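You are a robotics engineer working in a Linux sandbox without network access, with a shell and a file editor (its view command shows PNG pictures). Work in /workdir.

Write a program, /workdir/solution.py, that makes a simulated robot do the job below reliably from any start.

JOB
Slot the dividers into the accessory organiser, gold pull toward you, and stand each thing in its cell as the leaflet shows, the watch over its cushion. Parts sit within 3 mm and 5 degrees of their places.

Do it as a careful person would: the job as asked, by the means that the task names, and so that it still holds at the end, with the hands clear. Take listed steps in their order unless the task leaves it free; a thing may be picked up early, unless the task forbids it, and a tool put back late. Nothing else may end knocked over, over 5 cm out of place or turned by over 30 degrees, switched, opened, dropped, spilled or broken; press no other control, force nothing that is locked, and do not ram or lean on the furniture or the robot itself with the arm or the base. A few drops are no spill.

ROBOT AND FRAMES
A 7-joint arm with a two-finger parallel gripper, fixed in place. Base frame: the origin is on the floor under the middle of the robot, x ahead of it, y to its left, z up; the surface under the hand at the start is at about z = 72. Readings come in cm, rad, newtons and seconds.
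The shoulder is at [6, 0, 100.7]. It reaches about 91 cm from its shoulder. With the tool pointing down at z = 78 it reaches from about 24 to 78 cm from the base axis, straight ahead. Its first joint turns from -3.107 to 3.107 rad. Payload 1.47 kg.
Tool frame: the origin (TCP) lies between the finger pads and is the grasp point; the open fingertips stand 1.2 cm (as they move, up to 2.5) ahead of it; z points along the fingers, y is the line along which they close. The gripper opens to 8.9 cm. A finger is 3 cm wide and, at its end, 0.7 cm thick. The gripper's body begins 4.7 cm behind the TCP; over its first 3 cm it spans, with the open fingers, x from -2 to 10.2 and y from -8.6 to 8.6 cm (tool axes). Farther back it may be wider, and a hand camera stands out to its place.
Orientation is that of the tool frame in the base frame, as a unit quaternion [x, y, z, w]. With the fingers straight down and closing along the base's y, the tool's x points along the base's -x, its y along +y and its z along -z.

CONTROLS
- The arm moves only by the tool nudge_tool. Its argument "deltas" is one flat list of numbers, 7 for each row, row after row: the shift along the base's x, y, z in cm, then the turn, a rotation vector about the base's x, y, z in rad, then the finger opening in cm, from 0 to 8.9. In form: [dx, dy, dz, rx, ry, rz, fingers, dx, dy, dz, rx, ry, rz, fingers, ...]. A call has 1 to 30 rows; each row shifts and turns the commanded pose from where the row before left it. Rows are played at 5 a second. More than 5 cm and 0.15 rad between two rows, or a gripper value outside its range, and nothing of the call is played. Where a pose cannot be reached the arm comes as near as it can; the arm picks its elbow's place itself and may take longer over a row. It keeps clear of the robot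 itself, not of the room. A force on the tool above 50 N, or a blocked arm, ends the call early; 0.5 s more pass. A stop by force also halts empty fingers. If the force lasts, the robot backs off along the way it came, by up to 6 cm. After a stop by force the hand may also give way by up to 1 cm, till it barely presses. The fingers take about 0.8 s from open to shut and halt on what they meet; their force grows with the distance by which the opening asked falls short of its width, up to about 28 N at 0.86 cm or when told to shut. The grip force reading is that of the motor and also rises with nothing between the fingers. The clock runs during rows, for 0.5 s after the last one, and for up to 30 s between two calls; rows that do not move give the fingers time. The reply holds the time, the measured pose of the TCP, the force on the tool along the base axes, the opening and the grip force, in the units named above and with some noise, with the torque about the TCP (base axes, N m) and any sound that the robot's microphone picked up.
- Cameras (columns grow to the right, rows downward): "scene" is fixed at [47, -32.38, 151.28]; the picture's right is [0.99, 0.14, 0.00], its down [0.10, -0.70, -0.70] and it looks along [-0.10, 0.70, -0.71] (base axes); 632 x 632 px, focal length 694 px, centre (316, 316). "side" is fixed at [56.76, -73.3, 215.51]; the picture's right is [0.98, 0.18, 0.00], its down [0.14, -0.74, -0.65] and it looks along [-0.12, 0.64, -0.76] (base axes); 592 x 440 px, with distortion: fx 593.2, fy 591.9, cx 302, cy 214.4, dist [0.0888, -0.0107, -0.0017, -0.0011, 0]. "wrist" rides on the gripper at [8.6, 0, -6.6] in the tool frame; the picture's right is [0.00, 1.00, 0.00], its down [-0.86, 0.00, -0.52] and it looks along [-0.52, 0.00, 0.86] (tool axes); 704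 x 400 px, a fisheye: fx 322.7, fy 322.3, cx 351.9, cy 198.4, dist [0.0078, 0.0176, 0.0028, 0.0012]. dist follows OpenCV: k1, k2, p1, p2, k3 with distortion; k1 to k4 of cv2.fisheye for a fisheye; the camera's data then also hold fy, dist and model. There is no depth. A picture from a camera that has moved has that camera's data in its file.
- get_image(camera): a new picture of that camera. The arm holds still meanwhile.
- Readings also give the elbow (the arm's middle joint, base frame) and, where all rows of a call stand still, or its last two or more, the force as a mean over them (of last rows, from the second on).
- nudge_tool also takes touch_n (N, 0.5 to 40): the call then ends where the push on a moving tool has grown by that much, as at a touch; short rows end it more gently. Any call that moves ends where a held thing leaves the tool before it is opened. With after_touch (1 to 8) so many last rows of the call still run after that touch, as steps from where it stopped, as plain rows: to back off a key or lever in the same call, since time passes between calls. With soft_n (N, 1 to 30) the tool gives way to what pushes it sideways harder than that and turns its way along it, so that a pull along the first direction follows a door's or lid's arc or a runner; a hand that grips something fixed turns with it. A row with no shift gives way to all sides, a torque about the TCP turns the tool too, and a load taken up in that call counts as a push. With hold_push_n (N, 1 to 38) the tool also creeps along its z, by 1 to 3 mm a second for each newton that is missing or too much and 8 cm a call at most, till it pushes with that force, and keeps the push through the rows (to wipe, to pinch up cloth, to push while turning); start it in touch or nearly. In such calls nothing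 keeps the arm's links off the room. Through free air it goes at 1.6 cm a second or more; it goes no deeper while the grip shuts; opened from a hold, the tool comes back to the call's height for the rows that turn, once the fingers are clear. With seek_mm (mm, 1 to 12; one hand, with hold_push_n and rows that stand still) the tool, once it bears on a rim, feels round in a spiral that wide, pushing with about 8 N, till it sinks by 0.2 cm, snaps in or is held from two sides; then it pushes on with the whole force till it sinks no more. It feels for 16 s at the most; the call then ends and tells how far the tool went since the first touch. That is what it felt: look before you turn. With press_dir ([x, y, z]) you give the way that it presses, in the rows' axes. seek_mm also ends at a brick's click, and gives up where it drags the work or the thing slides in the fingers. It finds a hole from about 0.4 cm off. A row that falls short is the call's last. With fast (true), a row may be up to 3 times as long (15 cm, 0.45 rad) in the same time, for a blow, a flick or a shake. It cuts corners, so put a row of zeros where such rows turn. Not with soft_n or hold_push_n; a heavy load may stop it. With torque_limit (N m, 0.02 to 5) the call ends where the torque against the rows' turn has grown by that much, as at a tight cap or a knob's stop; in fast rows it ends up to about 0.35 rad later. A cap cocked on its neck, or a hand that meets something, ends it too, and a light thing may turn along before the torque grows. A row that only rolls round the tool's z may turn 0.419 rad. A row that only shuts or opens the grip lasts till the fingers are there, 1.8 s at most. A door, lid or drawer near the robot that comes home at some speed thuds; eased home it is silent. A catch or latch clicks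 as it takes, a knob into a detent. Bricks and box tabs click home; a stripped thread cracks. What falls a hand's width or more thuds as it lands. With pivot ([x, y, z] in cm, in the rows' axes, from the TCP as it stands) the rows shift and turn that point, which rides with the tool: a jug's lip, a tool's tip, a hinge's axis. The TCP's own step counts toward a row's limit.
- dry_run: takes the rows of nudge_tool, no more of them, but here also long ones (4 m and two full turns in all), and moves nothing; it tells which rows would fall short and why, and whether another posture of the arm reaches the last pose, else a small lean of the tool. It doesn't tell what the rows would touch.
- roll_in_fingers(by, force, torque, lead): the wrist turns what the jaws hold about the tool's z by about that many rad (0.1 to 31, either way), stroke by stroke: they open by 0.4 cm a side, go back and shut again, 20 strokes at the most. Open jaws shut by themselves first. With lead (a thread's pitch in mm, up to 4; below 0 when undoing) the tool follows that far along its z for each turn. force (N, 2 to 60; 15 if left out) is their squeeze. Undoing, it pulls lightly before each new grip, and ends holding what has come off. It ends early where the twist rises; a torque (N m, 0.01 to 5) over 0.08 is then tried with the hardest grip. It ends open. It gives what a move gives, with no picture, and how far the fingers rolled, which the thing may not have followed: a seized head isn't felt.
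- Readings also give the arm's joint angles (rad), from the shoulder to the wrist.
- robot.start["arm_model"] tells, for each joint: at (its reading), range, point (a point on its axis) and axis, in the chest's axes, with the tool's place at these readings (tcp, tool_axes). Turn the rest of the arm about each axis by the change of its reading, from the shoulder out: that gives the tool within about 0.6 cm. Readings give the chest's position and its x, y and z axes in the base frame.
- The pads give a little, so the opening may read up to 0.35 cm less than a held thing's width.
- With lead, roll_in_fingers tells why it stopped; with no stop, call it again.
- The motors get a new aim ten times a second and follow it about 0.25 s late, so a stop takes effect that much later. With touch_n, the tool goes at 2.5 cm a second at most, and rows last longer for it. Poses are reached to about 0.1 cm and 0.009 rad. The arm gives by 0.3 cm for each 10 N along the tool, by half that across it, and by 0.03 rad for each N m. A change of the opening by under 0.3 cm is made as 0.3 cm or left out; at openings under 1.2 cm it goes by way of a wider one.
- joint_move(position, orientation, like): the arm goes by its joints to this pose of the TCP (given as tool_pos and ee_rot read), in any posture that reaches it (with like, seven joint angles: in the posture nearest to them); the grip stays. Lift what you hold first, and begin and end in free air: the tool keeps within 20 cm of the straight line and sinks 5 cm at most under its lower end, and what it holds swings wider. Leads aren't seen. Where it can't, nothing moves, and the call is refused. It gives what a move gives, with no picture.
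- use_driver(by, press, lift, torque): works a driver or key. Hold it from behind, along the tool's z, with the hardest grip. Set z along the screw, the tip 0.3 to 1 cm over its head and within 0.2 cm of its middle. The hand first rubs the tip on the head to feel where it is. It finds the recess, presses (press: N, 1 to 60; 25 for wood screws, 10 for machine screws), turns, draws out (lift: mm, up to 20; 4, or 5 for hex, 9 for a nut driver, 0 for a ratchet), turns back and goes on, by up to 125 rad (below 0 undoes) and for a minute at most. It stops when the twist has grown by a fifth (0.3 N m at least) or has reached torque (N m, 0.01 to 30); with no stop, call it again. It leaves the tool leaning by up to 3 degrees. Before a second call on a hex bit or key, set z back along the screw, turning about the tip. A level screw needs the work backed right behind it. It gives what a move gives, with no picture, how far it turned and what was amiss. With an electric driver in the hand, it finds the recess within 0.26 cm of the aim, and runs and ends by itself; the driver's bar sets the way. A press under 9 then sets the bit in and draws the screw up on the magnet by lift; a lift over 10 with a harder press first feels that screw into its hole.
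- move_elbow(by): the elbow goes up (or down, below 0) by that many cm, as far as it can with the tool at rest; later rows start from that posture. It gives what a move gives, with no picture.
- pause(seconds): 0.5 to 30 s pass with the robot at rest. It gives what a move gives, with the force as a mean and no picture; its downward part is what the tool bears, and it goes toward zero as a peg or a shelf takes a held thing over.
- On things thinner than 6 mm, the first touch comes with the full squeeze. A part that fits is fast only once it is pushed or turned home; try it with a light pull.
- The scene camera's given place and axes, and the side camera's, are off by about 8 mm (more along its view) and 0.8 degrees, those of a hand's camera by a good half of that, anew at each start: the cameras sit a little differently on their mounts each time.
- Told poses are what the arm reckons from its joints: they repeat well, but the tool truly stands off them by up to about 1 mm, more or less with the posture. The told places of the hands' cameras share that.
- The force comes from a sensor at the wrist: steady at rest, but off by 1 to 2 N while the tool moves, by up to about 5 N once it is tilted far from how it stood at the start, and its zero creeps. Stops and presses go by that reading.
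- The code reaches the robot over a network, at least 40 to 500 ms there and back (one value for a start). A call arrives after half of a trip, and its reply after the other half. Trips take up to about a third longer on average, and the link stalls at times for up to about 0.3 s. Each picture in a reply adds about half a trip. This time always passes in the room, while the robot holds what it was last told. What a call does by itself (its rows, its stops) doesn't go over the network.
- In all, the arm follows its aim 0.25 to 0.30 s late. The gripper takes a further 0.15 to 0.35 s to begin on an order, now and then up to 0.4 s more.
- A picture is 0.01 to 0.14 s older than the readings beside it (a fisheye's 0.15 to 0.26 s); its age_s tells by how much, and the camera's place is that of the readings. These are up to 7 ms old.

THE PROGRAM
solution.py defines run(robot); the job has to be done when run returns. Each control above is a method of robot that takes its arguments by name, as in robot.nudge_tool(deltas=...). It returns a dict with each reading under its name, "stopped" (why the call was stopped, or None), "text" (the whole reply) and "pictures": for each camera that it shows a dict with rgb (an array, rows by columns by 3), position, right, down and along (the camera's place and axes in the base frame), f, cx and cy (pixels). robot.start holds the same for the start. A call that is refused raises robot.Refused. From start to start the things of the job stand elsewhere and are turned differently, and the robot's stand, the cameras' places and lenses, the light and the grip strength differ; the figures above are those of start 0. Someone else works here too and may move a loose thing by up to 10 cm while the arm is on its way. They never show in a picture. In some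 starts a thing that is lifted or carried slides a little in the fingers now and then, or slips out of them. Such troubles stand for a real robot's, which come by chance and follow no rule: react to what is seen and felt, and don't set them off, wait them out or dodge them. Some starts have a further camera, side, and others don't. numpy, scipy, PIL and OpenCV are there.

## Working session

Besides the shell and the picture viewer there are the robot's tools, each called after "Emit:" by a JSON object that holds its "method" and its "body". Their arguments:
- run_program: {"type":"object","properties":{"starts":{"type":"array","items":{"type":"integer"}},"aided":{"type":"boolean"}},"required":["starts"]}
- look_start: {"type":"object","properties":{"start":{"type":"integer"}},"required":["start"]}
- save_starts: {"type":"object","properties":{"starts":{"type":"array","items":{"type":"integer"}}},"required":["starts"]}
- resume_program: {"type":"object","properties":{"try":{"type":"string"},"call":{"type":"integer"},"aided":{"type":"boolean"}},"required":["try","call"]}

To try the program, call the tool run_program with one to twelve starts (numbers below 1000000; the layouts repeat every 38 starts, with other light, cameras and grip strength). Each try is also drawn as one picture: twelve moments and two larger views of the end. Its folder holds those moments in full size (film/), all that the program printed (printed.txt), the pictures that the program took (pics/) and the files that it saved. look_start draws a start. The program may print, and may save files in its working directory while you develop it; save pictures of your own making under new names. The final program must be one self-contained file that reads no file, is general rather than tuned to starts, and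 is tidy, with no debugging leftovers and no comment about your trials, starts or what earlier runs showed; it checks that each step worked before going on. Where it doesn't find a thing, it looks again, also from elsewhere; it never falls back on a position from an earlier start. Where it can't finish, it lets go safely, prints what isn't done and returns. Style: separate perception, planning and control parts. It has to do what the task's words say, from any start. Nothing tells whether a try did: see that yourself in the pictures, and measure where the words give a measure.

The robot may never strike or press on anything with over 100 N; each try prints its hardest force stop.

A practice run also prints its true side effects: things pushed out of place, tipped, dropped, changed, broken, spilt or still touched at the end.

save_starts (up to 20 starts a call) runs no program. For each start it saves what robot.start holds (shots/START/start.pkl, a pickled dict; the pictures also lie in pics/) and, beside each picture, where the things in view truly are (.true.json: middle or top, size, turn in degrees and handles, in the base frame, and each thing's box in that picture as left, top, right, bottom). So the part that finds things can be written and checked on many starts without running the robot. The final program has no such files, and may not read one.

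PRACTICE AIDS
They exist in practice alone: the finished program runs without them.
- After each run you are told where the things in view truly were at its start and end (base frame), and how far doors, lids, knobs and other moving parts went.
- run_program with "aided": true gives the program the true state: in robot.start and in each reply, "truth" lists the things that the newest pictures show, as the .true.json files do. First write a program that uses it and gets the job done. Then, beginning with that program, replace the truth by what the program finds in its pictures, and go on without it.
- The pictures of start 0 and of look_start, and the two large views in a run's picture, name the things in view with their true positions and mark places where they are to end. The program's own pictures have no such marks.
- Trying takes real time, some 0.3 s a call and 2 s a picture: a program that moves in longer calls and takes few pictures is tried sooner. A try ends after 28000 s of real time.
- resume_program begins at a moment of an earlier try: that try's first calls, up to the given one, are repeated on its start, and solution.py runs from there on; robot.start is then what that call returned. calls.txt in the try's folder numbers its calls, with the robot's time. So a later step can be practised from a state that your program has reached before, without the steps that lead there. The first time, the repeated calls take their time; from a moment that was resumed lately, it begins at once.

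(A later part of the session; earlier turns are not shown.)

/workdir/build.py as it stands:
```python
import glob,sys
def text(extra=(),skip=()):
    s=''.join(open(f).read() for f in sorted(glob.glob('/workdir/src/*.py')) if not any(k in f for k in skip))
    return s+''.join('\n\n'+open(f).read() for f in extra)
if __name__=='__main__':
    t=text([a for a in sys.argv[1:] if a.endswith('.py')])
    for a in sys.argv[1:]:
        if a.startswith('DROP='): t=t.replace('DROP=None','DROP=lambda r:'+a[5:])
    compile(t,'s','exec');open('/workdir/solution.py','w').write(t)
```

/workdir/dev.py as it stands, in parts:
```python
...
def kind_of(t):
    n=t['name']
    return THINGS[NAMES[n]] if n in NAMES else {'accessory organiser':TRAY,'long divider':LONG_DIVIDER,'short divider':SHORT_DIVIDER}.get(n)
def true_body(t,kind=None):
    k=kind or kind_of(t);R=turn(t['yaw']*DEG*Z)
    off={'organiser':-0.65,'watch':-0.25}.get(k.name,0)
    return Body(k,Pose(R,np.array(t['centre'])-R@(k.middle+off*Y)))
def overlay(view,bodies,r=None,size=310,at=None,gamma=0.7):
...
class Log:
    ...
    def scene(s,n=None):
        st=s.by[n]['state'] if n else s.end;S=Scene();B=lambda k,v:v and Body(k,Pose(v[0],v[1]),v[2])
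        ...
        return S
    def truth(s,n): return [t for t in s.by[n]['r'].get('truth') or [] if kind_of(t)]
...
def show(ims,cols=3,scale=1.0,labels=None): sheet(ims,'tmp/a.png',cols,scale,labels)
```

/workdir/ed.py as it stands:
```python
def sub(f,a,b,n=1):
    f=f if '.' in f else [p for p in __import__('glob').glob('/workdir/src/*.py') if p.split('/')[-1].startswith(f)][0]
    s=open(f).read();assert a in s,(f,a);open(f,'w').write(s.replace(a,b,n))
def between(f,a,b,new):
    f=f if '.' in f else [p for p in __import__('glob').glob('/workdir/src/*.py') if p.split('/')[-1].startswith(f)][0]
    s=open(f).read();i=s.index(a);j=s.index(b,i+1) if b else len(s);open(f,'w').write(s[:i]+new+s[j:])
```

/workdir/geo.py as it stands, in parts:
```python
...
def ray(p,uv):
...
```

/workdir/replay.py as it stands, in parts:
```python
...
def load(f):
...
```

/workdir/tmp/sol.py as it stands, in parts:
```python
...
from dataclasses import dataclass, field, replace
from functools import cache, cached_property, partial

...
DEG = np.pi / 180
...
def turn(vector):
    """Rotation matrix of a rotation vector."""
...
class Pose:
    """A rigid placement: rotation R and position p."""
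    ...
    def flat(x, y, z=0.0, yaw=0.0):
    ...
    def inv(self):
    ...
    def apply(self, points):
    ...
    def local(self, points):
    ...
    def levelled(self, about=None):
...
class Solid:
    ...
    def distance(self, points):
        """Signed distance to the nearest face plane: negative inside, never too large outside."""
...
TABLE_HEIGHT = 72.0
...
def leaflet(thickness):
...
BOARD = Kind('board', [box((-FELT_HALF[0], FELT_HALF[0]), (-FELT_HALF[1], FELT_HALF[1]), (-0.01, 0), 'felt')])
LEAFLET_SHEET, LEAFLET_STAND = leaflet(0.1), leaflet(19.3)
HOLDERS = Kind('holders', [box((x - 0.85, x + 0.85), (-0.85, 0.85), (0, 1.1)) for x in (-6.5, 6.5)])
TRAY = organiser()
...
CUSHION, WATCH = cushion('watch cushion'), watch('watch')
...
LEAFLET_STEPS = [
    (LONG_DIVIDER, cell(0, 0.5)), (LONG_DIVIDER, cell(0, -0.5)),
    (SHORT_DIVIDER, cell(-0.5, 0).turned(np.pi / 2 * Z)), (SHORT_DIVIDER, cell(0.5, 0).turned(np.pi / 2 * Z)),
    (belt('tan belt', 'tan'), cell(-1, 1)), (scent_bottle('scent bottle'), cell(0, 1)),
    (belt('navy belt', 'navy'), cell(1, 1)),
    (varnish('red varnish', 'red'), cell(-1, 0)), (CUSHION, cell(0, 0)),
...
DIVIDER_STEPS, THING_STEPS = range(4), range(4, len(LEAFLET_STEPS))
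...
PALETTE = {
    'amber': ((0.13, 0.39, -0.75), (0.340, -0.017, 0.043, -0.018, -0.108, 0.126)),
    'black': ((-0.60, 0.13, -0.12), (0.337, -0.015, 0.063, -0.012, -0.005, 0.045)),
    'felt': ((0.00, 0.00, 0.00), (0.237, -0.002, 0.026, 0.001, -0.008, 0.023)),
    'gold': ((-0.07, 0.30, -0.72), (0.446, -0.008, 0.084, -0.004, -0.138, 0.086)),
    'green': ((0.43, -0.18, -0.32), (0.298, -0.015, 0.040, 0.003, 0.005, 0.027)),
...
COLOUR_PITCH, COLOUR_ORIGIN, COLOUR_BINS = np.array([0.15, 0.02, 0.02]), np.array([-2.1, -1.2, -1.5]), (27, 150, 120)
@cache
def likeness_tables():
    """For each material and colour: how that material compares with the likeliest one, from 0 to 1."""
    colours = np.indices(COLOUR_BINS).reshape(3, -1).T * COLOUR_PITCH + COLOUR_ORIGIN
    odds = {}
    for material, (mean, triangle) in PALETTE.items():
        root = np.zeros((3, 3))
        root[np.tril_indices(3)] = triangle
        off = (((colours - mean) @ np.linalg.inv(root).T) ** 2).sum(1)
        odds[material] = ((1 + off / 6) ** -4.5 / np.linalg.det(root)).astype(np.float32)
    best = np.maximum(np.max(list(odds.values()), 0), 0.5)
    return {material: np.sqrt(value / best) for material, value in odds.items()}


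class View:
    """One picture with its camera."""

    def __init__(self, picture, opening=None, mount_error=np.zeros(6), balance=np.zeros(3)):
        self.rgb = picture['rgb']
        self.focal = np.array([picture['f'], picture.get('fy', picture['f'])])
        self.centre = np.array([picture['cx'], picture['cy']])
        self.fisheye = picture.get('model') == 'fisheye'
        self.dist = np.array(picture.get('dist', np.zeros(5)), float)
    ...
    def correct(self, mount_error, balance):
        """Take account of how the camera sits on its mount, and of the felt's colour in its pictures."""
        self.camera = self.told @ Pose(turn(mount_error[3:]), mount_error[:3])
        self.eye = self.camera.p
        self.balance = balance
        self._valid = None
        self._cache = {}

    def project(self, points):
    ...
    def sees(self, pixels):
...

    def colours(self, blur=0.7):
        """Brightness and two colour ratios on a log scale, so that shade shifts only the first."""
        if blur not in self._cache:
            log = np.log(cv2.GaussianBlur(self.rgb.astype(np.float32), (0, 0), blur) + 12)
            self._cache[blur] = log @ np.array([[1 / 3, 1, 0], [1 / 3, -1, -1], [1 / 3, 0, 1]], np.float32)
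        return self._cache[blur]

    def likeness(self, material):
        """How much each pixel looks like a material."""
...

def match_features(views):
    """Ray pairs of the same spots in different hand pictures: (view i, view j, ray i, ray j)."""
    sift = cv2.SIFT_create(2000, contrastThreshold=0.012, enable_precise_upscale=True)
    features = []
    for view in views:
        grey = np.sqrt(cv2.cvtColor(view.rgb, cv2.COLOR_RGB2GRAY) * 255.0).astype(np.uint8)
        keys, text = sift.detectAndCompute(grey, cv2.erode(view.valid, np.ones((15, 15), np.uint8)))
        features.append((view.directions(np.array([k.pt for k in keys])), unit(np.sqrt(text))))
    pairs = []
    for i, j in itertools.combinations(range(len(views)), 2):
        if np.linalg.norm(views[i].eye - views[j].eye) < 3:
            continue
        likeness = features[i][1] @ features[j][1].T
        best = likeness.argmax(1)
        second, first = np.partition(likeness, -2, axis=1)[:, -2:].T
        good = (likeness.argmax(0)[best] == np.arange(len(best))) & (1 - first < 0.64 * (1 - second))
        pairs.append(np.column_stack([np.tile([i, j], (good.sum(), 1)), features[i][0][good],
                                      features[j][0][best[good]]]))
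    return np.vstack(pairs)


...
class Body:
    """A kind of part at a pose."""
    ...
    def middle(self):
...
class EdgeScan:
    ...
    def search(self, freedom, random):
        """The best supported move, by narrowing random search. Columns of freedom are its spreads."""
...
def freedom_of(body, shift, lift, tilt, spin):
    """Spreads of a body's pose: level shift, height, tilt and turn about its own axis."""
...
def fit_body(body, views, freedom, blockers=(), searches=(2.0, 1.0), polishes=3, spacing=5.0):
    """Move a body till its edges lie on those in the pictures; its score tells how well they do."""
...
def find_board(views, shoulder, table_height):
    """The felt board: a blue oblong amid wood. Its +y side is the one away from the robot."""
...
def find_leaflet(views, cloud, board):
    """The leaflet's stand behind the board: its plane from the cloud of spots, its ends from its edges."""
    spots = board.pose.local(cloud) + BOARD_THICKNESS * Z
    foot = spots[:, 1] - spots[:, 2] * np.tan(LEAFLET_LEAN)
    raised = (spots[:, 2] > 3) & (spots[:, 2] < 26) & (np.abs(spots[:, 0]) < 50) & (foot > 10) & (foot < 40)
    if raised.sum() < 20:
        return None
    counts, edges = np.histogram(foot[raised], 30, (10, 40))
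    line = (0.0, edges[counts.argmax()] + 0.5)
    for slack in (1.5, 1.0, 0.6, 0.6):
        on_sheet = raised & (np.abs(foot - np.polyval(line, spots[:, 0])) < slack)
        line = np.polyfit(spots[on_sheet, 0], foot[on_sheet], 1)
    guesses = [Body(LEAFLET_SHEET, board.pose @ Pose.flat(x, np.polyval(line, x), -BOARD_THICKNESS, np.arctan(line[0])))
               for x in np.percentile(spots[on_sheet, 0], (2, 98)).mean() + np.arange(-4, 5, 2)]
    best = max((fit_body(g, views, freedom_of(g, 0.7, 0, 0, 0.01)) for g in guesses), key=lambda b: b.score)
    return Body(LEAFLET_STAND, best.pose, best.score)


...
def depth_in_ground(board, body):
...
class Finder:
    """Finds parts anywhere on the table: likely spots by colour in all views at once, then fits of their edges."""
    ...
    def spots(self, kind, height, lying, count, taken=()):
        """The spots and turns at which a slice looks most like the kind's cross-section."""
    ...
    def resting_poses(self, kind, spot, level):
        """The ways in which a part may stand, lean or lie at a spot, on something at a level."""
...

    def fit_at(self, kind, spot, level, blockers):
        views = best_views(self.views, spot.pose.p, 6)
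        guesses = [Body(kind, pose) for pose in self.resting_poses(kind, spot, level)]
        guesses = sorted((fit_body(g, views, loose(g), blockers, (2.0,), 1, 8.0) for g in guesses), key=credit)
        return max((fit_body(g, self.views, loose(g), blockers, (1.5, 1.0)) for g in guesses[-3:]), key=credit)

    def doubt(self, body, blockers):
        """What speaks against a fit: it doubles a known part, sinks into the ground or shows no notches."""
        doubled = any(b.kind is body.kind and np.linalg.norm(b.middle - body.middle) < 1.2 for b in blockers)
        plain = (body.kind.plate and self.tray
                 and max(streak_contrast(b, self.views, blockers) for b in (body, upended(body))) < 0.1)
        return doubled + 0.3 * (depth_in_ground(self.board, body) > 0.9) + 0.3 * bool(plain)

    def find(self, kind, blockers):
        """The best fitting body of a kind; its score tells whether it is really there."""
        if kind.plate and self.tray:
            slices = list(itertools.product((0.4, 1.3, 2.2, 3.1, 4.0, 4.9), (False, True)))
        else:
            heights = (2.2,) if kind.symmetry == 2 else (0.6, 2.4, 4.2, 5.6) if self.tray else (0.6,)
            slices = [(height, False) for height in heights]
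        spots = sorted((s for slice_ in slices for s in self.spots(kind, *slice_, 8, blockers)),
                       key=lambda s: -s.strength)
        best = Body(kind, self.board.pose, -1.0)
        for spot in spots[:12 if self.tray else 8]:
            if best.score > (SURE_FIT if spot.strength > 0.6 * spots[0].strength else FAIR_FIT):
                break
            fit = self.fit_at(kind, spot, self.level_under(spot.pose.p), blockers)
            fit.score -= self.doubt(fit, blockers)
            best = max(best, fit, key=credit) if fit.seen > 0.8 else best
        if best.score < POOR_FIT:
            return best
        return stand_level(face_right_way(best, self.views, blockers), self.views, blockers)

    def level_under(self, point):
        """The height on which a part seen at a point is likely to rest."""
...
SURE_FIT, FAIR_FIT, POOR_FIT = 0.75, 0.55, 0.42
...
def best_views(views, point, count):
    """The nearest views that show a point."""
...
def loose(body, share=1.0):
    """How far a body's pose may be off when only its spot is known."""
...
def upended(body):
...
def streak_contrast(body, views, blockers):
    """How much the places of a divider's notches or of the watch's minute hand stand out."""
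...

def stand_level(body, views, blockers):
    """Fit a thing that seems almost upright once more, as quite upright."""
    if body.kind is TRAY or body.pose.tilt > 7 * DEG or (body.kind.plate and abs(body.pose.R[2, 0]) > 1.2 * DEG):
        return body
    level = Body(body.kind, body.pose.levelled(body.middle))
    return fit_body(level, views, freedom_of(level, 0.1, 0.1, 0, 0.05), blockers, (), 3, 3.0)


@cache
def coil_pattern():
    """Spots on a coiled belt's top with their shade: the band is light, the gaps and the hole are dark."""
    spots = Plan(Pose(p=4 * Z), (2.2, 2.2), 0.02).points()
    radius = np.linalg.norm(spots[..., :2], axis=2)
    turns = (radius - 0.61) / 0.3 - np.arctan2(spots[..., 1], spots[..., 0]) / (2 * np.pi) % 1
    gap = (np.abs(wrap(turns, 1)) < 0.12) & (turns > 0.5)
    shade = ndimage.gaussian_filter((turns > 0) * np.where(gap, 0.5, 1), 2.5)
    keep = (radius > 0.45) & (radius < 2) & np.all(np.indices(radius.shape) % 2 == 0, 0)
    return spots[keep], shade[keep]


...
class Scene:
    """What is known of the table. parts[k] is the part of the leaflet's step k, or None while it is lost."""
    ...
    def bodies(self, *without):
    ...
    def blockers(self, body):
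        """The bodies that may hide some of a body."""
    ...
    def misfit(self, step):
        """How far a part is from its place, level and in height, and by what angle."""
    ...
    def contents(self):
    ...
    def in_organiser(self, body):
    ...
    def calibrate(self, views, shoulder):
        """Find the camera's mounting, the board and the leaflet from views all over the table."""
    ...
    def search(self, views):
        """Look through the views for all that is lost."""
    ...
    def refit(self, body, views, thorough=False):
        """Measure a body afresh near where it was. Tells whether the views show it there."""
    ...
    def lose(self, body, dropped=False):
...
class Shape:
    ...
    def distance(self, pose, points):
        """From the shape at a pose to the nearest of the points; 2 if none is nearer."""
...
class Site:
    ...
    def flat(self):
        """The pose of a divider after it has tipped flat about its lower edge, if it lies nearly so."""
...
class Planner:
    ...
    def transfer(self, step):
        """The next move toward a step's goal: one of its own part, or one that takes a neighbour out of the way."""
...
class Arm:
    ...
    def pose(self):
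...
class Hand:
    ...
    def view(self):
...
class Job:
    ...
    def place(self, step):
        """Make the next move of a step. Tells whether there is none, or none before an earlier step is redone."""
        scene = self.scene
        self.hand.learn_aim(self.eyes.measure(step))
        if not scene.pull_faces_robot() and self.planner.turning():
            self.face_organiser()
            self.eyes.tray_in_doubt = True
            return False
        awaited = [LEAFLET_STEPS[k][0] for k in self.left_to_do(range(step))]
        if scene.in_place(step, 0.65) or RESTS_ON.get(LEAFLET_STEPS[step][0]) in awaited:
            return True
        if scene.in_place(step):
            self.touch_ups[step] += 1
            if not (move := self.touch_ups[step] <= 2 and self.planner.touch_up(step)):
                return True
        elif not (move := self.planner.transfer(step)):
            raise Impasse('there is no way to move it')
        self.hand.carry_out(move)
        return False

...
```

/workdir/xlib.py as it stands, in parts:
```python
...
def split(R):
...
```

```bash
cd /workdir; cat >> replay.py <<'E'
E
cat > rp.py <<'E'
"""replay helpers for plain runs"""
from dev import *
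import json
def loadpic(f): return dict(json.load(open(f[:-3]+'json')),rgb=np.ascontiguousarray(cv2.imread(f)[:,:,::-1]))
class Run:
    def __init__(s,start):
        s.run=sorted(glob.glob(f'runs/*_start{start}'))[-1];s.F={int(os.path.basename(f).split('_')[0]):f for f in glob.glob(s.run+'/pics/*_wrist.png')};s.N=sorted(s.F)[1:]
        c=s.run+'/scene0.pkl';S=s.S=Scene();sh=np.array([6,0,100.7])
        if os.path.exists(c):
            S.mount_error,S.balance,b,l=pickle.load(open(c,'rb'));S.board=Body(BOARD,Pose(*b));S.leaflet=Body(LEAFLET_STAND,Pose(*l))
        else:
            S.board=find_board([View(loadpic(f)) for f in glob.glob(s.run+'/pics/000_s*.png')],sh,TABLE_HEIGHT)
            S.calibrate([View(loadpic(s.F[n]),8.9) for n in s.N[:12]],sh)
            pickle.dump((S.mount_error,S.balance,(S.board.pose.R,S.board.pose.p),(S.leaflet.pose.R,S.leaflet.pose.p)),open(c,'wb'))
    def views(s,ns): return [View(loadpic(s.F[n]),8.9,s.S.mount_error,s.S.balance) for n in ns]
    def aims(s):
        for n in s.N:
            j=json.load(open(s.F[n][:-3]+'json'));yield n,np.array(j['position']),np.array(j['along'])
    def filled(s,x,y,yaw):
        S=s.S;R=turn(yaw*DEG*Z);S.tray=Body(TRAY,Pose(R,np.array([x,y,72.9])+R@(0,0.65,0)))
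        S.parts=[Body(k,S.tray.pose@p) for k,p in LEAFLET_STEPS];S.divided=True;S.holders=[Body(HOLDERS,S.board.pose@Pose(p=(-28,0,0)))];return S
def line(b): return b and f'{b.kind.name} {b.score:.2f} seen {b.seen:.1f} {b.middle.round(1)} tilt {b.pose.tilt/DEG:.0f}'
E
cat > tmp/a.py <<'E'
import sys;sys.path.insert(0,'/workdir')
from rp import *
R=Run(137);S=R.S;V=R.views(R.N[:12]);S.search(V)
for b in S.parts[4:]: print(line(b))
F=Finder(V,S.board)
for s in F.spots(WATCH,0.6,False,8,S.bodies(S.parts[13])): print(round(s.strength,2),s.pose.p,line(F.fit_at(WATCH,s,F.level_under(s.pose.p),S.bodies(S.parts[13]))))
w=Body(WATCH,Pose.flat(82.8,37.7,72,74*DEG))
print([v.sees(v.project(w.middle[None]))[0] for v in V])
show([overlay(v,[w],45,210) for v in V if v.sees(v.project(w.middle[None]))[0]],6)
print([n for n,p,a in R.aims() if p[2]>100.5][12:])
E
python3 tmp/a.py
```

```text
tan belt 0.98 seen 6.1 [76.3 15.2 74.9] tilt 0
scent bottle 0.92 seen 8.5 [62.3 14.1 76.5] tilt 0
navy belt 1.06 seen 5.0 [73.3  4.  73.9] tilt 0
red varnish 1.03 seen 7.4 [72.7 21.1 76.5] tilt 0
watch cushion 0.99 seen 7.2 [58.2  5.2 76. ] tilt 0
white varnish 0.99 seen 7.6 [53.7 13.4 76.4] tilt 0
purple ring case 1.05 seen 7.4 [53.  24.4 75.1] tilt 0
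balm pot 0.94 seen 8.5 [58.5 36.7 75.2] tilt 0
teal ring case 1.09 seen 5.3 [82.5 29.8 74.2] tilt 0
None
0.39 [82.61 38.09 73.44] watch 0.53 seen 6.1 [83.2 38.1 72.5] tilt 16
0.14 [39.58 72.55 73.44] watch 0.18 seen 7.0 [39.8 72.  73.6] tilt 12
0.14 [86.   39.23 73.44] watch 0.33 seen 6.1 [84.2 38.6 72.9] tilt 73
0.12 [78.94 33.84 73.44] watch 0.22 seen 6.3 [79.3 33.6 73.8] tilt 14
0.11 [52.95  6.66 73.44] watch 0.27 seen 6.4 [53.6  7.5 74.7] tilt 105
0.1 [56.62  9.21 73.44] watch 0.13 seen 6.7 [56.3  9.7 74. ] tilt 6
0.09 [59.12 53.05 73.44] watch 0.15 seen 8.6 [59.2 52.6 73.5] tilt 26
0.09 [68.5   7.53 73.44] watch 0.11 seen 6.4 [67.9  8.4 73.8] tilt 10
[np.False_, np.False_, np.False_, np.True_, np.False_, np.False_, np.True_, np.False_, np.True_, np.True_, np.True_, np.True_]
[513, 515, 519, 521, 523, 525, 527, 529, 531, 536, 538, 540]
```

View /workdir/tmp/a.png

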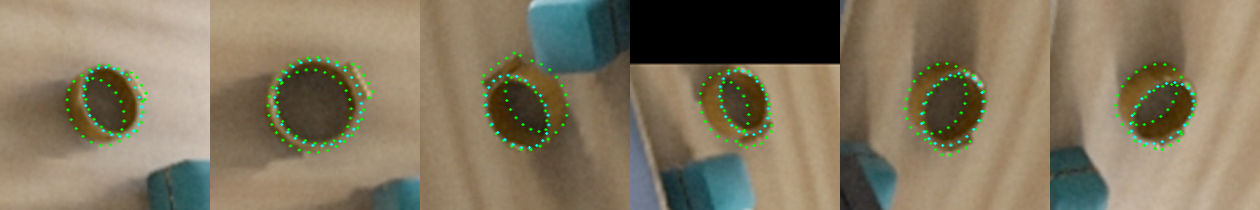

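```bash
cd /workdir; cat > tmp/a.py <<'E'
import sys;sys.path.insert(0,'/workdir')
from rp import *
R=Run(137);S=R.S;print(S.board.pose.p)
for ns,full in ((R.N[:12],0),([513, 515, 519, 521, 523, 525, 527, 529, 531, 536, 538, 540],1)):
    V=R.views(ns);w=Body(WATCH,Pose.flat(82.66,37.77,72,74*DEG))
    if full: R.filled(41.5,44.4,-45);S.parts[13]=None;S.refit(S.tray,V)
    print('true',line(fit_body(w,V,loose(w,.3),(),(),0)),'|',line(fit_body(w,V,loose(w,.3),(),(),3)),'|',line(fit_body(w,V,loose(w),(),(1.5,1.0),3)))
    F=Finder(V,S.board,S.tray);bl=S.bodies()
    if not full:
        s=F.spots(WATCH,0.6,False,8,bl)[0];v6=best_views(V,s.pose.p,6)
        for p in F.resting_poses(WATCH,s,72.0)[:3]:
            g=Body(WATCH,p);g=fit_body(g,v6,loose(g),bl,(2.0,),1,8.0);print('  ',line(g),'->',line(fit_body(g,V,loose(g),bl,(1.5,1.0))))
    else:
        for s in sorted((s for h in (0.6,2.4,4.2,5.6) for s in F.spots(WATCH,h,False,8,bl)),key=lambda s:-s.strength)[:12]:
            f=F.fit_at(WATCH,s,F.level_under(s.pose.p),bl);print(round(s.strength,2),s.pose.p,line(f),F.doubt(f,bl))
        print(line(F.find(WATCH,bl)))
v=V[-1];show([np.dstack([(255*v.likeness('gold')).astype('u1')]*3),v.rgb[:,:,::-1]],2,0.9)
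E
python3 tmp/a.py
```

```text
[42.72 42.85 72.84]
true watch 0.65 seen 6.1 [82.7 37.8 72.9] tilt 0 | watch 0.66 seen 6.0 [82.6 38.  72.9] tilt 6 | watch 0.65 seen 6.0 [82.6 38.  72.9] tilt 8
   watch 0.51 seen 6.0 [83.1 38.2 72.6] tilt 12 -> watch 0.53 seen 6.2 [83.2 38.1 72.5] tilt 16
   watch 0.41 seen 5.9 [82.1 38.2 73.5] tilt 91 -> watch 0.44 seen 6.1 [82.4 38.6 72.9] tilt 96
   watch 0.42 seen 5.9 [82.  38.  73.4] tilt 95 -> watch 0.47 seen 6.1 [82.2 38.5 72.7] tilt 97
true watch 0.66 seen 7.2 [82.7 37.8 72.9] tilt 0 | watch 0.67 seen 7.2 [82.6 37.9 72.9] tilt 4 | watch 0.67 seen 7.2 [82.6 37.9 72.9] tilt 5
0.39 [82.61 38.09 73.44] watch 0.53 seen 7.2 [83.2 38.1 72.5] tilt 16 0.3
0.2 [81.76 39.5  75.24] watch 0.52 seen 7.2 [83.2 38.1 72.4] tilt 13 0.3
0.14 [86.   39.23 73.44] watch 0.25 seen 6.6 [84.6 38.9 74.1] tilt 78 0.0
0.13 [48.93 51.35 78.44] watch 0.15 seen 5.1 [48.9 51.4 79.5] tilt 27 0.0
0.13 [39.86 71.7  73.44] watch 0.25 seen 6.9 [39.3 71.8 74.4] tilt 99 0.0
0.11 [82.32 38.94 77.04] watch 0.53 seen 7.2 [83.2 38.1 72.4] tilt 15 0.3
0.1 [82.61 35.83 75.24] watch 0.55 seen 7.2 [83.2 38.  72.6] tilt 10 0.0
0.1 [50.05 62.09 75.24] watch 0.19 seen 6.7 [49.6 62.3 74. ] tilt 79 0.0
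0.09 [79.22 37.52 77.04] watch 0.48 seen 7.2 [81.5 37.3 74.2] tilt 95 0.0
0.09 [80.91 40.92 73.44] watch 0.39 seen 7.3 [81.5 38.4 73.2] tilt 77 0.3
0.09 [42.4  72.55 77.04] watch 0.29 seen 3.1 [42.9 74.4 74.2] tilt 73 0.0
0.09 [38.77 37.19 78.44] watch 0.54 seen 2.3 [37.3 38.3 76.3] tilt 12 0.0
watch 0.61 seen 7.2 [82.7 38.  72.7] tilt 8
```

View /workdir/tmp/a.png

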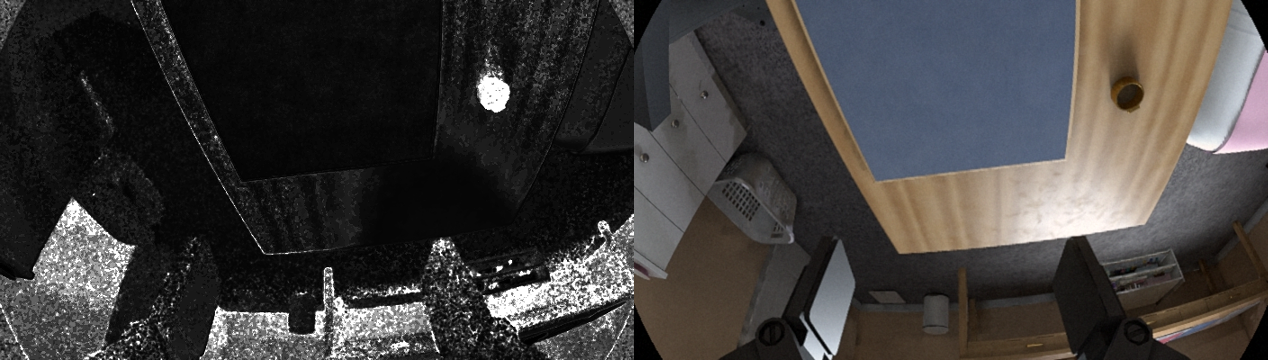

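```bash
cd /workdir; cat > tmp/a.py <<'E'
import sys;sys.path.insert(0,'/workdir')
from rp import *
ims=[]
for st,t in ((128,(32.4,39.5,-45)),(132,(45.9,8.1,-90))):
    R=Run(st);S=R.filled(*t);V=R.views(R.N[-3:]);S.refit(S.tray,V);print(st,line(S.tray))
    for k in THING_STEPS:
        b=S.parts[k];ok=S.refit(b,V);print('  ',ok,line(b),np.round(S.misfit(k),2))
    ims+=[overlay(v,[S.parts[10]],60,300) for v in V]
    print([(n,S.tray.pose.local(p).round().tolist()) for n,p,a in R.aims()][-30:])
show(ims,3)
E
python3 tmp/a.py
```

```text
128 organiser 0.60 seen 0.0 [32.7 40.  74.9] tilt 0
   True tan belt 0.76 seen 0.0 [32.1 49.4 76.1] tilt 0 [0.07 0.01 0.01]
   True scent bottle 0.60 seen 0.0 [37.1 44.5 77.7] tilt 0 [0.04 0.04 0.  ]
   True navy belt 1.09 seen 0.0 [42.  39.6 76.2] tilt 0 [0.08 0.09 0.02]
   True red varnish 0.68 seen 0.0 [27.9 45.1 77.7] tilt 0 [0.14 0.04 0.  ]
   True watch cushion 1.01 seen 0.0 [32.7 40.1 77.2] tilt 0 [0.13 0.12 0.  ]
   True white varnish 0.64 seen 0.0 [37.8 35.1 77.7] tilt 0 [0.13 0.01 0.  ]
   True purple ring case 0.76 seen 0.0 [23.4 40.5 76.6] tilt 0 [0.06 0.15 0.02]
   True balm pot 0.76 seen 0.0 [28.4 35.7 76.3] tilt 0 [0.03 0.07 0.  ]
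   True teal ring case 0.96 seen 0.0 [33.3 30.8 76.5] tilt 0 [0.1 0.1 0. ]
   True watch 0.92 seen 0.0 [32.6 39.9 78.4] tilt 8 [0.21 0.19 0.14]
[(632, [0.0, 3.0, 21.0]), (640, [-8.0, -2.0, 21.0]), (642, [6.0, 1.0, 21.0]), (644, [23.0, 26.0, 19.0]), (646, [38.0, 21.0, 19.0]), (648, [28.0, 27.0, 17.0]), (657, [16.0, -6.0, 21.0]), (665, [-1.0, -1.0, 21.0]), (667, [14.0, -0.0, 21.0]), (669, [33.0, 14.0, 19.0]), (671, [46.0, 7.0, 19.0]), (673, [30.0, 0.0, 17.0]), (681, [-4.0, 8.0, 18.0]), (692, [-8.0, 4.0, 23.0]), (694, [6.0, 7.0, 23.0]), (696, [-9.0, 13.0, 25.0]), (698, [9.0, 13.0, 25.0]), (700, [0.0, 1.0, 27.0]), (702, [-8.0, 4.0, 23.0]), (704, [6.0, 7.0, 23.0]), (706, [-9.0, 13.0, 25.0]), (708, [9.0, 13.0, 25.0]), (710, [-0.0, 1.0, 27.0]), (712, [-16.0, -4.0, 21.0]), (714, [-2.0, 2.0, 21.0]), (716, [-8.0, 4.0, 23.0]), (718, [6.0, 7.0, 23.0]), (720, [-9.0, 13.0, 25.0]), (722, [9.0, 13.0, 25.0]), (724, [-0.0, 1.0, 27.0])]
132 organiser 0.76 seen 0.0 [46.5  8.  74.8] tilt 0
   True tan belt 0.92 seen 0.0 [52.7 15.  76.1] tilt 0 [0.04 0.09 0.  ]
   True scent bottle 0.71 seen 0.0 [52.7  8.  77.6] tilt 0 [0.04 0.01 0.01]
   True navy belt 1.02 seen 0.0 [52.6  1.  76.2] tilt 0 [0.06 0.13 0.01]
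   True red varnish 0.69 seen 0.0 [46.5 14.9 77.6] tilt 0 [0.13 0.01 0.  ]
   True watch cushion 1.02 seen 0.0 [46.6  8.  77.2] tilt 0 [0.11 0.13 0.  ]
   True white varnish 0.81 seen 0.0 [46.4  1.2 77.7] tilt 0 [0.13 0.08 0.  ]
   True purple ring case 0.82 seen 0.0 [40.4 15.  76.5] tilt 0 [0.11 0.13 0.01]
   True balm pot 0.82 seen 0.0 [40.4  8.  76.4] tilt 0 [0.17 0.06 0.  ]
   True teal ring case 0.94 seen 0.0 [40.3  1.1 76.6] tilt 7 [0.08 0.29 0.13]
   True watch 0.96 seen 0.0 [46.6  7.9 78.3] tilt 0 [0.22 0.18 0.04]
[(770, [6.0, 1.0, 21.0]), (772, [-9.0, 13.0, 25.0]), (774, [9.0, 13.0, 25.0]), (776, [0.0, 1.0, 27.0]), (778, [-8.0, -2.0, 21.0]), (780, [6.0, 1.0, 21.0]), (782, [-5.0, 3.0, 16.0]), (790, [6.0, 0.0, 21.0]), (798, [-9.0, -2.0, 23.0]), (800, [6.0, 1.0, 23.0]), (802, [-5.0, 1.0, 17.0]), (810, [6.0, 0.0, 21.0]), (823, [-9.0, 13.0, 25.0]), (825, [9.0, 13.0, 25.0]), (827, [0.0, 1.0, 27.0]), (829, [-7.0, -1.0, 21.0]), (832, [7.0, 2.0, 21.0]), (834, [-5.0, 1.0, 18.0]), (842, [-0.0, 3.0, 21.0]), (850, [-9.0, -3.0, 21.0]), (852, [6.0, 1.0, 21.0]), (854, [4.0, 2.0, 18.0]), (862, [4.0, 2.0, 22.0]), (871, [-9.0, -2.0, 21.0]), (873, [6.0, 1.0, 21.0]), (875, [-16.0, -4.0, 21.0]), (877, [-2.0, 2.0, 21.0]), (879, [-9.0, 13.0, 25.0]), (881, [9.0, 13.0, 25.0]), (883, [0.0, 1.0, 27.0])]
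```

View /workdir/tmp/a.png

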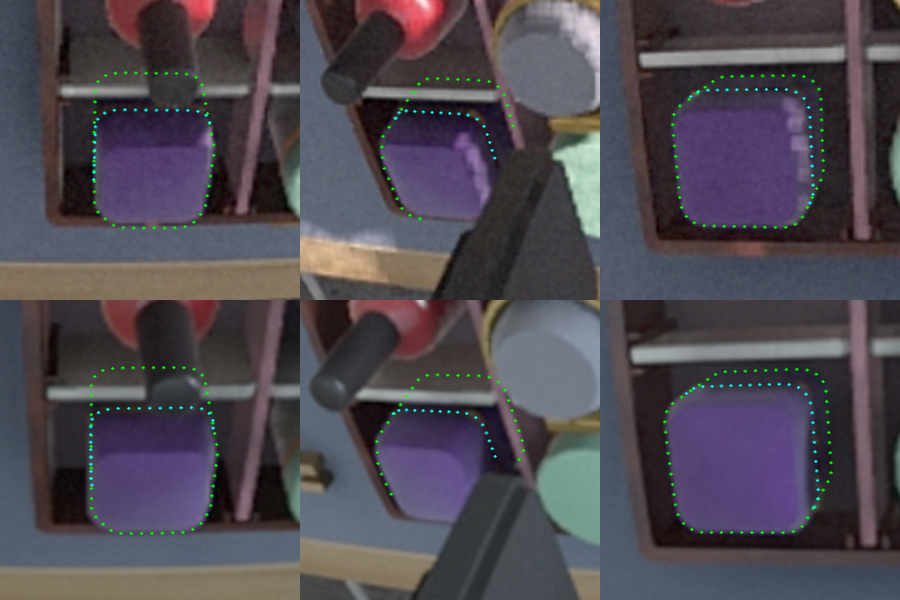

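```bash
cd /workdir; cat > tmp/e.py <<'E'
import sys;sys.path.insert(0,'/workdir')
from ed import *
between('c_','@cache\ndef likeness_tables','class View:','''@cache
def likeness_tables():
    """For each material and colour: how that material compares with the likeliest one, from 0 to 1."""
    colours = np.indices(COLOUR_BINS, np.float32).reshape(3, -1).T * np.float32(COLOUR_PITCH)

    def odds(mean, triangle):
        root = np.zeros((3, 3), np.float32)
        root[np.tril_indices(3)] = triangle
        off = (((colours - np.float32(mean - COLOUR_ORIGIN)) @ np.linalg.inv(root).T) ** 2).sum(1)
        return (1 + off / 6) ** -4.5 / np.linalg.det(root)
    best = reduce(np.maximum, itertools.starmap(odds, PALETTE.values()), 0.5)
    return {material: np.sqrt(odds(*spread) / best).astype(np.float16) for material, spread in PALETTE.items()}


''')
sub('a_','cached_property, partial','cached_property, partial, reduce')
between('c_','    def colours(self','def match_features','''    def colours(self, coarse=False):
        """Brightness and two colour ratios on a log scale, so that shade shifts only the first."""
        if self._colours is None:
            log = np.log(cv2.GaussianBlur(self.rgb.astype(np.float32), (0, 0), 0.7) + 12)
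            self._colours = log @ np.array([[1 / 3, 1, 0], [1 / 3, -1, -1], [1 / 3, 0, 1]], np.float32)
        return cv2.GaussianBlur(self._colours, (5, 5), 0.8) if coarse else self._colours

    def likeness(self, material):
        """How much each pixel looks like a material. Only the last two maps are kept, as they are large."""
        if self._bins is None:
            bins = np.rint((self.colours() - self.balance - COLOUR_ORIGIN) / COLOUR_PITCH).astype(int)
            self._bins = np.ravel_multi_index(bins.transpose(2, 0, 1), COLOUR_BINS, 'clip').astype(np.int32)
        if material not in self._maps:
            self._maps = dict(list(self._maps.items())[-1:])
            self._maps[material] = likeness_tables()[material].astype(np.float32)[self._bins]
        return self._maps[material]


''')
sub('c_','''        self._valid = None
        self._cache = {}''','''        self._valid = self._colours = self._bins = None
        self._maps = {}''')
E
grep -n "colours(" src/*.py; python3 - <<'E'
import numpy as np,cv2,time
a=np.random.rand(400,704,3).astype('f4');cv2.setNumThreads(1);t=time.time()
for _ in range(100): cv2.GaussianBlur(a,(5,5),0.8)
print((time.time()-t)*10,'ms');print(cv2.__version__)
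E
```

```text
src/c_view.py:119:    def colours(self, blur=0.7):
src/c_view.py:129:            bins = np.rint((self.colours() - self.balance - COLOUR_ORIGIN) / COLOUR_PITCH).astype(int)
src/d_fit.py:115:        image = view.colours(max(0.7, 0.5 * self.step))
src/e_find.py:32:        colour, shown = plan.look_up(view, view.colours(1.0))
src/e_find.py:53:    return np.median(np.vstack([colour[shown] for colour, shown in (plan.look_up(v, v.colours()) for v in views)]), 0)
src/e_find.py:256:            shade = view.sample(view.colours(), pixels).mean(0) * EdgeScan.CONTRAST
0.8712553977966309 ms
4.12.0
```

```bash
cd /workdir; python3 - <<'E'
s=open('tmp/e.py').read()
s=s.replace("def colours(self, coarse=False)","def colours(self, blur=0.7)").replace("cv2.GaussianBlur(self._colours, (5, 5), 0.8) if coarse else self._colours","cv2.GaussianBlur(self._colours, (5, 5), np.sqrt(blur ** 2 - 0.7 ** 2)) if blur > 0.8 else self._colours").replace("likeness_tables()[material].astype(np.float32)[self._bins]","likeness_tables()[material][self._bins].astype(np.float32)")
exec(s)
sub('d_','view.colours(max(0.7, 0.5 * self.step))','view.colours(0.5 * self.step)')
E
sed -i '/^del V/,$d' mem.py; python3 mem.py 133
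cat > tilt.py <<'E'
from dev import *
import sol
rows=[]
for run in sys.argv[2:]:
    L=Log(run);G=[]
    for e in L.pics:
        if G and G[-1][-1]['where']==e['where'] and e['n']-G[-1][-1]['n']<=4 and len(G[-1])<3: G[-1].append(e)
        else: G.append([e])
    for g in G:
        w=g[0]['where']
        if len(g)<2 or 'all_over' in w or not ('measure' in w): continue
        S=L.scene(g[0]['n']);V=[L.view(e['n']) for e in g];T={t['name']:t for e in g for t in L.truth(e['n'])}
        if not S.tray: continue
        if 'measure_tray' in w: B=[b for b in S.contents() if not b.kind.plate] if 'inspect' in w else []
        else:
            c=[b for b in S.parts if b];B=[min(c,key=lambda b:sum(np.linalg.norm(v.project(b.middle)-v.centre) for v in V))];B=[b for b in B if not b.kind.plate]
        for b in B:
            t=[t for t in T.values() if kind_of(t) is b.kind]
            if not t or np.linalg.norm(t[0]['centre']-b.middle)>1.2 or t[0]['tilt']>25: continue
            bl=S.blockers(b);f=fit_body(b,V,loose(b,0.7),bl,(2.5,1.2),3,4.0)
            l=Body(f.kind,f.pose.levelled(f.middle));l=fit_body(l,V,freedom_of(l,0.1,0.1,0,0.05),bl,(),3,3.0)
            l2=Body(f.kind,f.pose.levelled(f.pose.apply(f.kind.height*Z)));l2=fit_body(l2,V,freedom_of(l2,0.15,0.15,0,0.05),bl,(1.0,),3,4.0)
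            tb=true_body(t[0]).middle
            rows.append((run,g[0]['n'],b.kind.name,S.in_organiser(b),t[0]['tilt'],f.pose.tilt/DEG,f.score,l.score,l2.score,*[np.linalg.norm((x.middle-tb)[:2]) for x in (f,l,l2)]))
pickle.dump(rows,open(sys.argv[1],'wb'))
E
(OMP_NUM_THREADS=1 python3 tilt.py tmp/t1.pkl runs/016_* > tmp/t1.txt 2>&1 &  OMP_NUM_THREADS=1 python3 tilt.py tmp/t2.pkl runs/022_* runs/023_* runs/015_* >tmp/t2.txt 2>&1; wait); cat tmp/t1.txt tmp/t2.txt
python3 - <<'E'
import pickle,numpy as np
R=pickle.load(open('/workdir/tmp/t1.pkl','rb'))+pickle.load(open('/workdir/tmp/t2.pkl','rb'));print(len(R))
for r in sorted(R,key=lambda r:r[4]):
    if r[5]>5 or r[4]>3: print(r[0][-3:],r[1],f'{r[2]:17}',int(r[3]),'true',r[4],'fit %.0f  s %.2f %.2f %.2f  err %.2f %.2f %.2f'%r[5:])
A=np.array([r[4:] for r in R if r[4]<1]);print(A.mean(0).round(3),np.percentile(A,95,axis=0).round(3))
E
```

```text
import       now 94 peak 94 cpu 0.7
board        now 121 peak 122 cpu 1.5
True
calibrate    now 231 peak 231 cpu 8.1
search       now 248 peak 248 cpu 35.9
[np.float64(0.83), 1.06, 0.89, 1.03, 1.0, 1.21, 0.98, 1.25, 1.04, 0.96, np.float64(1.03), 1.12, 0.83, 1.13, 1.12]
503
113 1054 purple ring case  1 true 0 fit 12  s 0.80 0.73 0.72  err 0.24 0.06 0.07
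114 1122 balm pot          1 true 0 fit 16  s 0.81 0.75 0.75  err 0.38 0.09 0.09
114 1132 watch             1 true 0 fit 6  s 0.89 0.91 0.91  err 0.07 0.01 0.02
100 1075 purple ring case  1 true 0 fit 11  s 0.87 0.80 0.80  err 0.23 0.11 0.11
113 837 white varnish     1 true 4 fit 3  s 0.84 0.77 0.76  err 0.08 0.11 0.11
112 319 navy belt         0 true 16 fit 16  s 1.24 0.57 0.59  err 0.01 0.06 0.22
114 407 balm pot          0 true 21 fit 19  s 1.04 0.63 0.61  err 0.14 0.22 0.47
114 633 balm pot          0 true 21 fit 19  s 0.93 0.60 0.57  err 0.18 0.19 0.27
114 716 balm pot          0 true 21 fit 18  s 1.02 0.70 0.71  err 0.14 0.23 0.33
114 736 balm pot          0 true 21 fit 18  s 1.03 0.68 0.70  err 0.17 0.22 0.38
114 759 balm pot          0 true 21 fit 20  s 0.98 0.37 0.46  err 0.07 0.17 0.47
[0.    1.344 0.916 0.904 0.906 0.105 0.096 0.096] [0.    3.417 1.127 1.108 1.119 0.199 0.19  0.19 ]
```

```bash
cd /workdir; cat > tmp/e.py <<'E'
import sys;sys.path.insert(0,'/workdir')
from ed import *
between('e_','def stand_level','@cache\ndef coil_pattern','''def stand_level(body, views, blockers):
    """Fit a thing that seems almost upright once more, as quite upright. A real lean fits much better than that."""
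    most = 7 * DEG if body.kind.plate else 20 * DEG
    if body.kind is TRAY or body.pose.tilt > most or (body.kind.plate and abs(body.pose.R[2, 0]) > 1.2 * DEG):
        return body
    level = Body(body.kind, body.pose.levelled(body.middle))
    level = fit_body(level, views, freedom_of(level, 0.1, 0.1, 0, 0.05), blockers, (), 3, 3.0)
    return level if body.pose.tilt < 7 * DEG or level.score > body.score - 0.12 else body


''')
between('e_','    def fit_at(','    def find(','''    def fit_at(self, kind, spot, level, blockers):
        """The most credible body of a kind at a spot."""
        views = best_views(self.views, spot.pose.p, 6)
        guesses = [Body(kind, pose) for pose in self.resting_poses(kind, spot, level)]
        rough = sorted((fit_body(g, views, loose(g), blockers, (2.0,), 1, 8.0) for g in guesses), key=credit)
        fits = [fit_body(g, self.views, loose(g), blockers, (1.5, 1.0)) for g in rough[-3:]]
        if kind.symmetry != 2:
            fits.append(fit_body(guesses[0], self.views, freedom_of(guesses[0], 0.5, 0.1, 0, 0.25), blockers))
        for fit in fits:
            fit.score -= self.doubt(fit, blockers)
        return max(fits, key=credit)

    def doubt(self, body, blockers):
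        """What speaks against a fit: it doubles a known part, sinks into something or shows no notches."""
        doubled = any(b.kind is body.kind and np.linalg.norm(b.middle - body.middle) < 1.2 for b in blockers)
        corners = body.pose.apply(body.kind.points)
        sunk = depth_in_ground(self.board, body) > 0.9 or any(
            solid.distance(b.pose.local(corners)).min() < -1.2 for b in blockers for solid in b.kind.solids)
        plain = (body.kind.plate and self.tray
                 and max(streak_contrast(b, self.views, blockers) for b in (body, upended(body))) < 0.1)
        return doubled + 0.3 * sunk + 0.3 * bool(plain)

''')
sub('e_','''            fit.score -= self.doubt(fit, blockers)
            best = max''','''            best = max''')
sub('k_','''        elif not (move := self.planner.transfer(step)):
            raise''','''        elif not (move := self.planner.transfer(step)):
            if scene.parts[step].score < SURE_FIT:  # it may be something else, so look for the part afresh
                scene.lose(scene.parts[step])
            raise''')
E
python3 tmp/e.py; cat > tmp/a.py <<'E'
import sys;sys.path.insert(0,'/workdir')
from rp import *
R=Run(137);S=R.S;V=R.views(R.N[:12]);S.search(V);print(line(S.parts[13]),S.parts[13].pose.yaw/DEG)
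V=R.views([513, 515, 519, 521, 523, 525, 527, 529, 531, 536, 538, 540]);R.filled(41.5,44.4,-45);S.parts[13]=None;S.refit(S.tray,V)
F=Finder(V,S.board,S.tray);bl=S.bodies()
for s in sorted((s for h in (0.6,2.4,4.2,5.6) for s in F.spots(WATCH,h,False,8,bl)),key=lambda s:-s.strength)[:12]:
    f=F.fit_at(WATCH,s,F.level_under(s.pose.p),bl);print(round(s.strength,2),s.pose.p,line(f))
print(line(F.find(WATCH,bl)))
E
python3 tmp/a.py; ls t1*.py v*.py x*.py >/dev/null; grep -l "S.search\|\.search(" *.py | tr '\n' ' '
```

```text
watch 0.63 seen 6.0 [82.7 38.  72.8] tilt 0 72.1138159391586
0.39 [82.61 38.09 73.44] watch 0.50 seen 7.2 [83.1 38.1 72.7] tilt 0
0.2 [81.76 39.5  75.24] watch 0.51 seen 7.2 [83.1 38.1 72.7] tilt 0
0.14 [86.   39.23 73.44] watch 0.25 seen 6.6 [84.2 39.1 74.6] tilt 80
0.13 [48.93 51.35 78.44] watch 0.16 seen 5.1 [48.9 51.4 79.5] tilt 28
0.13 [39.86 71.7  73.44] watch 0.20 seen 6.8 [39.7 72.  73.6] tilt 15
0.11 [82.32 38.94 77.04] watch 0.48 seen 7.2 [83.2 38.2 72.6] tilt 0
0.1 [82.61 35.83 75.24] watch 0.57 seen 7.2 [83.1 37.9 72.7] tilt 7
0.1 [50.05 62.09 75.24] watch 0.12 seen 5.7 [51. 62. 73.] tilt 0
0.09 [79.22 37.52 77.04] watch 0.49 seen 7.1 [81.6 37.3 74.1] tilt 93
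0.09 [80.91 40.92 73.44] watch 0.31 seen 7.5 [80.9 39.2 73.8] tilt 64
0.09 [42.4  72.55 77.04] watch -0.00 seen 3.0 [43.4 73.8 74.3] tilt 71
0.09 [38.77 37.19 78.44] watch 0.22 seen 2.2 [36.8 38.7 76. ] tilt 11
watch 0.62 seen 7.2 [82.6 38.  72.8] tilt 0
mem.py p4.py solution.py 
```

```bash
cd /workdir; cat > sreg.py <<'E'
from rp import *
from tr import truth
for st in sys.argv[1:]:
    R=Run(st);S=R.S;t0=time.process_time();S.search(R.views(R.N[:12]));T=truth(int(st)%38);out=[]
    for b in [S.tray]+S.parts:
        if b is None: out.append('LOST');continue
        d=min([np.linalg.norm(true_body(t).middle-b.middle) for t in T if kind_of(t) is b.kind],default=-1)
        out.append(f'{b.score:.2f}'+(f'(d{d:.1f} t{b.pose.tilt/DEG:.0f})' if abs(d)>0.45 else ''))
    print(st,' '.join(out),round(time.process_time()-t0),flush=True)
E
python3 -c "import dev"; (OMP_NUM_THREADS=1 python3 sreg.py 115 116 118 119 120 121 122 125 128 > tmp/t1.txt 2>&1 & sleep 3; OMP_NUM_THREADS=1 python3 sreg.py 129 132 133 143 146 148 150 >tmp/t2.txt 2>&1; wait); cat tmp/t1.txt tmp/t2.txt
```

```text
115 0.85 0.94 0.99 1.03 0.97 1.10 0.90 1.23 1.05 0.94 1.04 1.01 0.86 1.11 1.08 22
116 0.90 0.99 1.02 1.03 1.01 1.06 0.91 1.12 0.90 1.08 0.96 1.01 0.81 1.09 0.81 22
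118 0.89 1.02 0.96 1.04 1.00 1.01 0.88 1.19 1.09 0.97 0.93 1.10 0.86 1.02 0.96 22
119 0.86 1.01 0.91 0.98 1.01 1.06 0.98 1.07 1.02 0.86 0.98 1.02 0.83 1.02 0.62(d0.5 t0) 22
120 0.96 1.02 1.00 1.02 1.01 1.15 0.94 1.11 1.04 0.92 0.95 1.04 0.95 1.02 0.94 22
121 0.86 1.02 1.00 1.04 1.01 1.15 1.00 1.08 0.93 1.06 0.98 1.08 0.89 1.12 1.09 21
122 0.70 0.98 0.91 0.99 0.97 1.08 0.82 0.98 0.77 0.91 0.79 0.90 0.78 0.90 0.82 21
125 0.81 0.99 0.96 1.00 1.03 0.98 0.83 1.17 1.01 0.91 0.99 1.00 1.00 0.99 1.12 21
128 0.55 0.83 0.84 0.91 0.91 0.64 0.64 1.09 0.78 0.78 0.78 1.04 0.72 0.75 0.93 34
129 0.86 0.96 1.06 1.00 1.01 1.07 0.88 1.15 0.92 0.92 0.90 0.97 0.83 0.97 0.82 22
132 0.83 0.94 1.01 1.00 1.03 0.94 0.85 1.02 0.77 0.78 0.90 0.90 0.84 0.97 0.98 26
133 0.83 1.06 0.89 1.03 1.00 1.21 0.98 1.25 1.04 0.96 1.03 1.12 0.83 1.12 1.12 21
143 0.70 0.96 0.91 0.96 0.96 0.58 0.67 1.12 0.97 0.67 0.80 0.82 LOST 0.90 0.49 47
146 0.91 0.99 0.93 1.03 0.99 1.19 0.97 1.12 0.93 0.88 1.01 1.09 0.89 1.05 1.08 22
148 0.89 0.92 1.02 0.94 0.98 1.07 1.00 1.15 1.00 0.99 0.99 0.96 0.83 1.06 0.93 22
150 0.85 1.02 0.97 1.01 0.99 0.98 0.95 1.13 0.98 0.90 0.99 0.87 0.96 0.96 0.75 22
```

```bash
cd /workdir; cat > tmp/a.py <<'E'
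import sys;sys.path.insert(0,'/workdir')
from rp import *
ims=[]
for st in (143,128):
    R=Run(st);V=R.views([R.N[k] for k in (3,6,8,9)]);print(R.S.balance,R.S.mount_error,R.S.board.pose.p);ims+=[v.rgb[:,:,::-1] for v in V]
show(ims[:4]+ims[4:6],2,0.9)
E
python3 tmp/a.py
```

```text
[ 4.59 -0.06  0.2 ] [-0.14 -0.02  0.59  0.01  0.01  0.  ] [45.54 -0.09 72.85]
[ 4.46 -0.03  0.15] [-0.34  0.28 -0.53 -0.    0.   -0.  ] [31.99 39.41 72.74]
```

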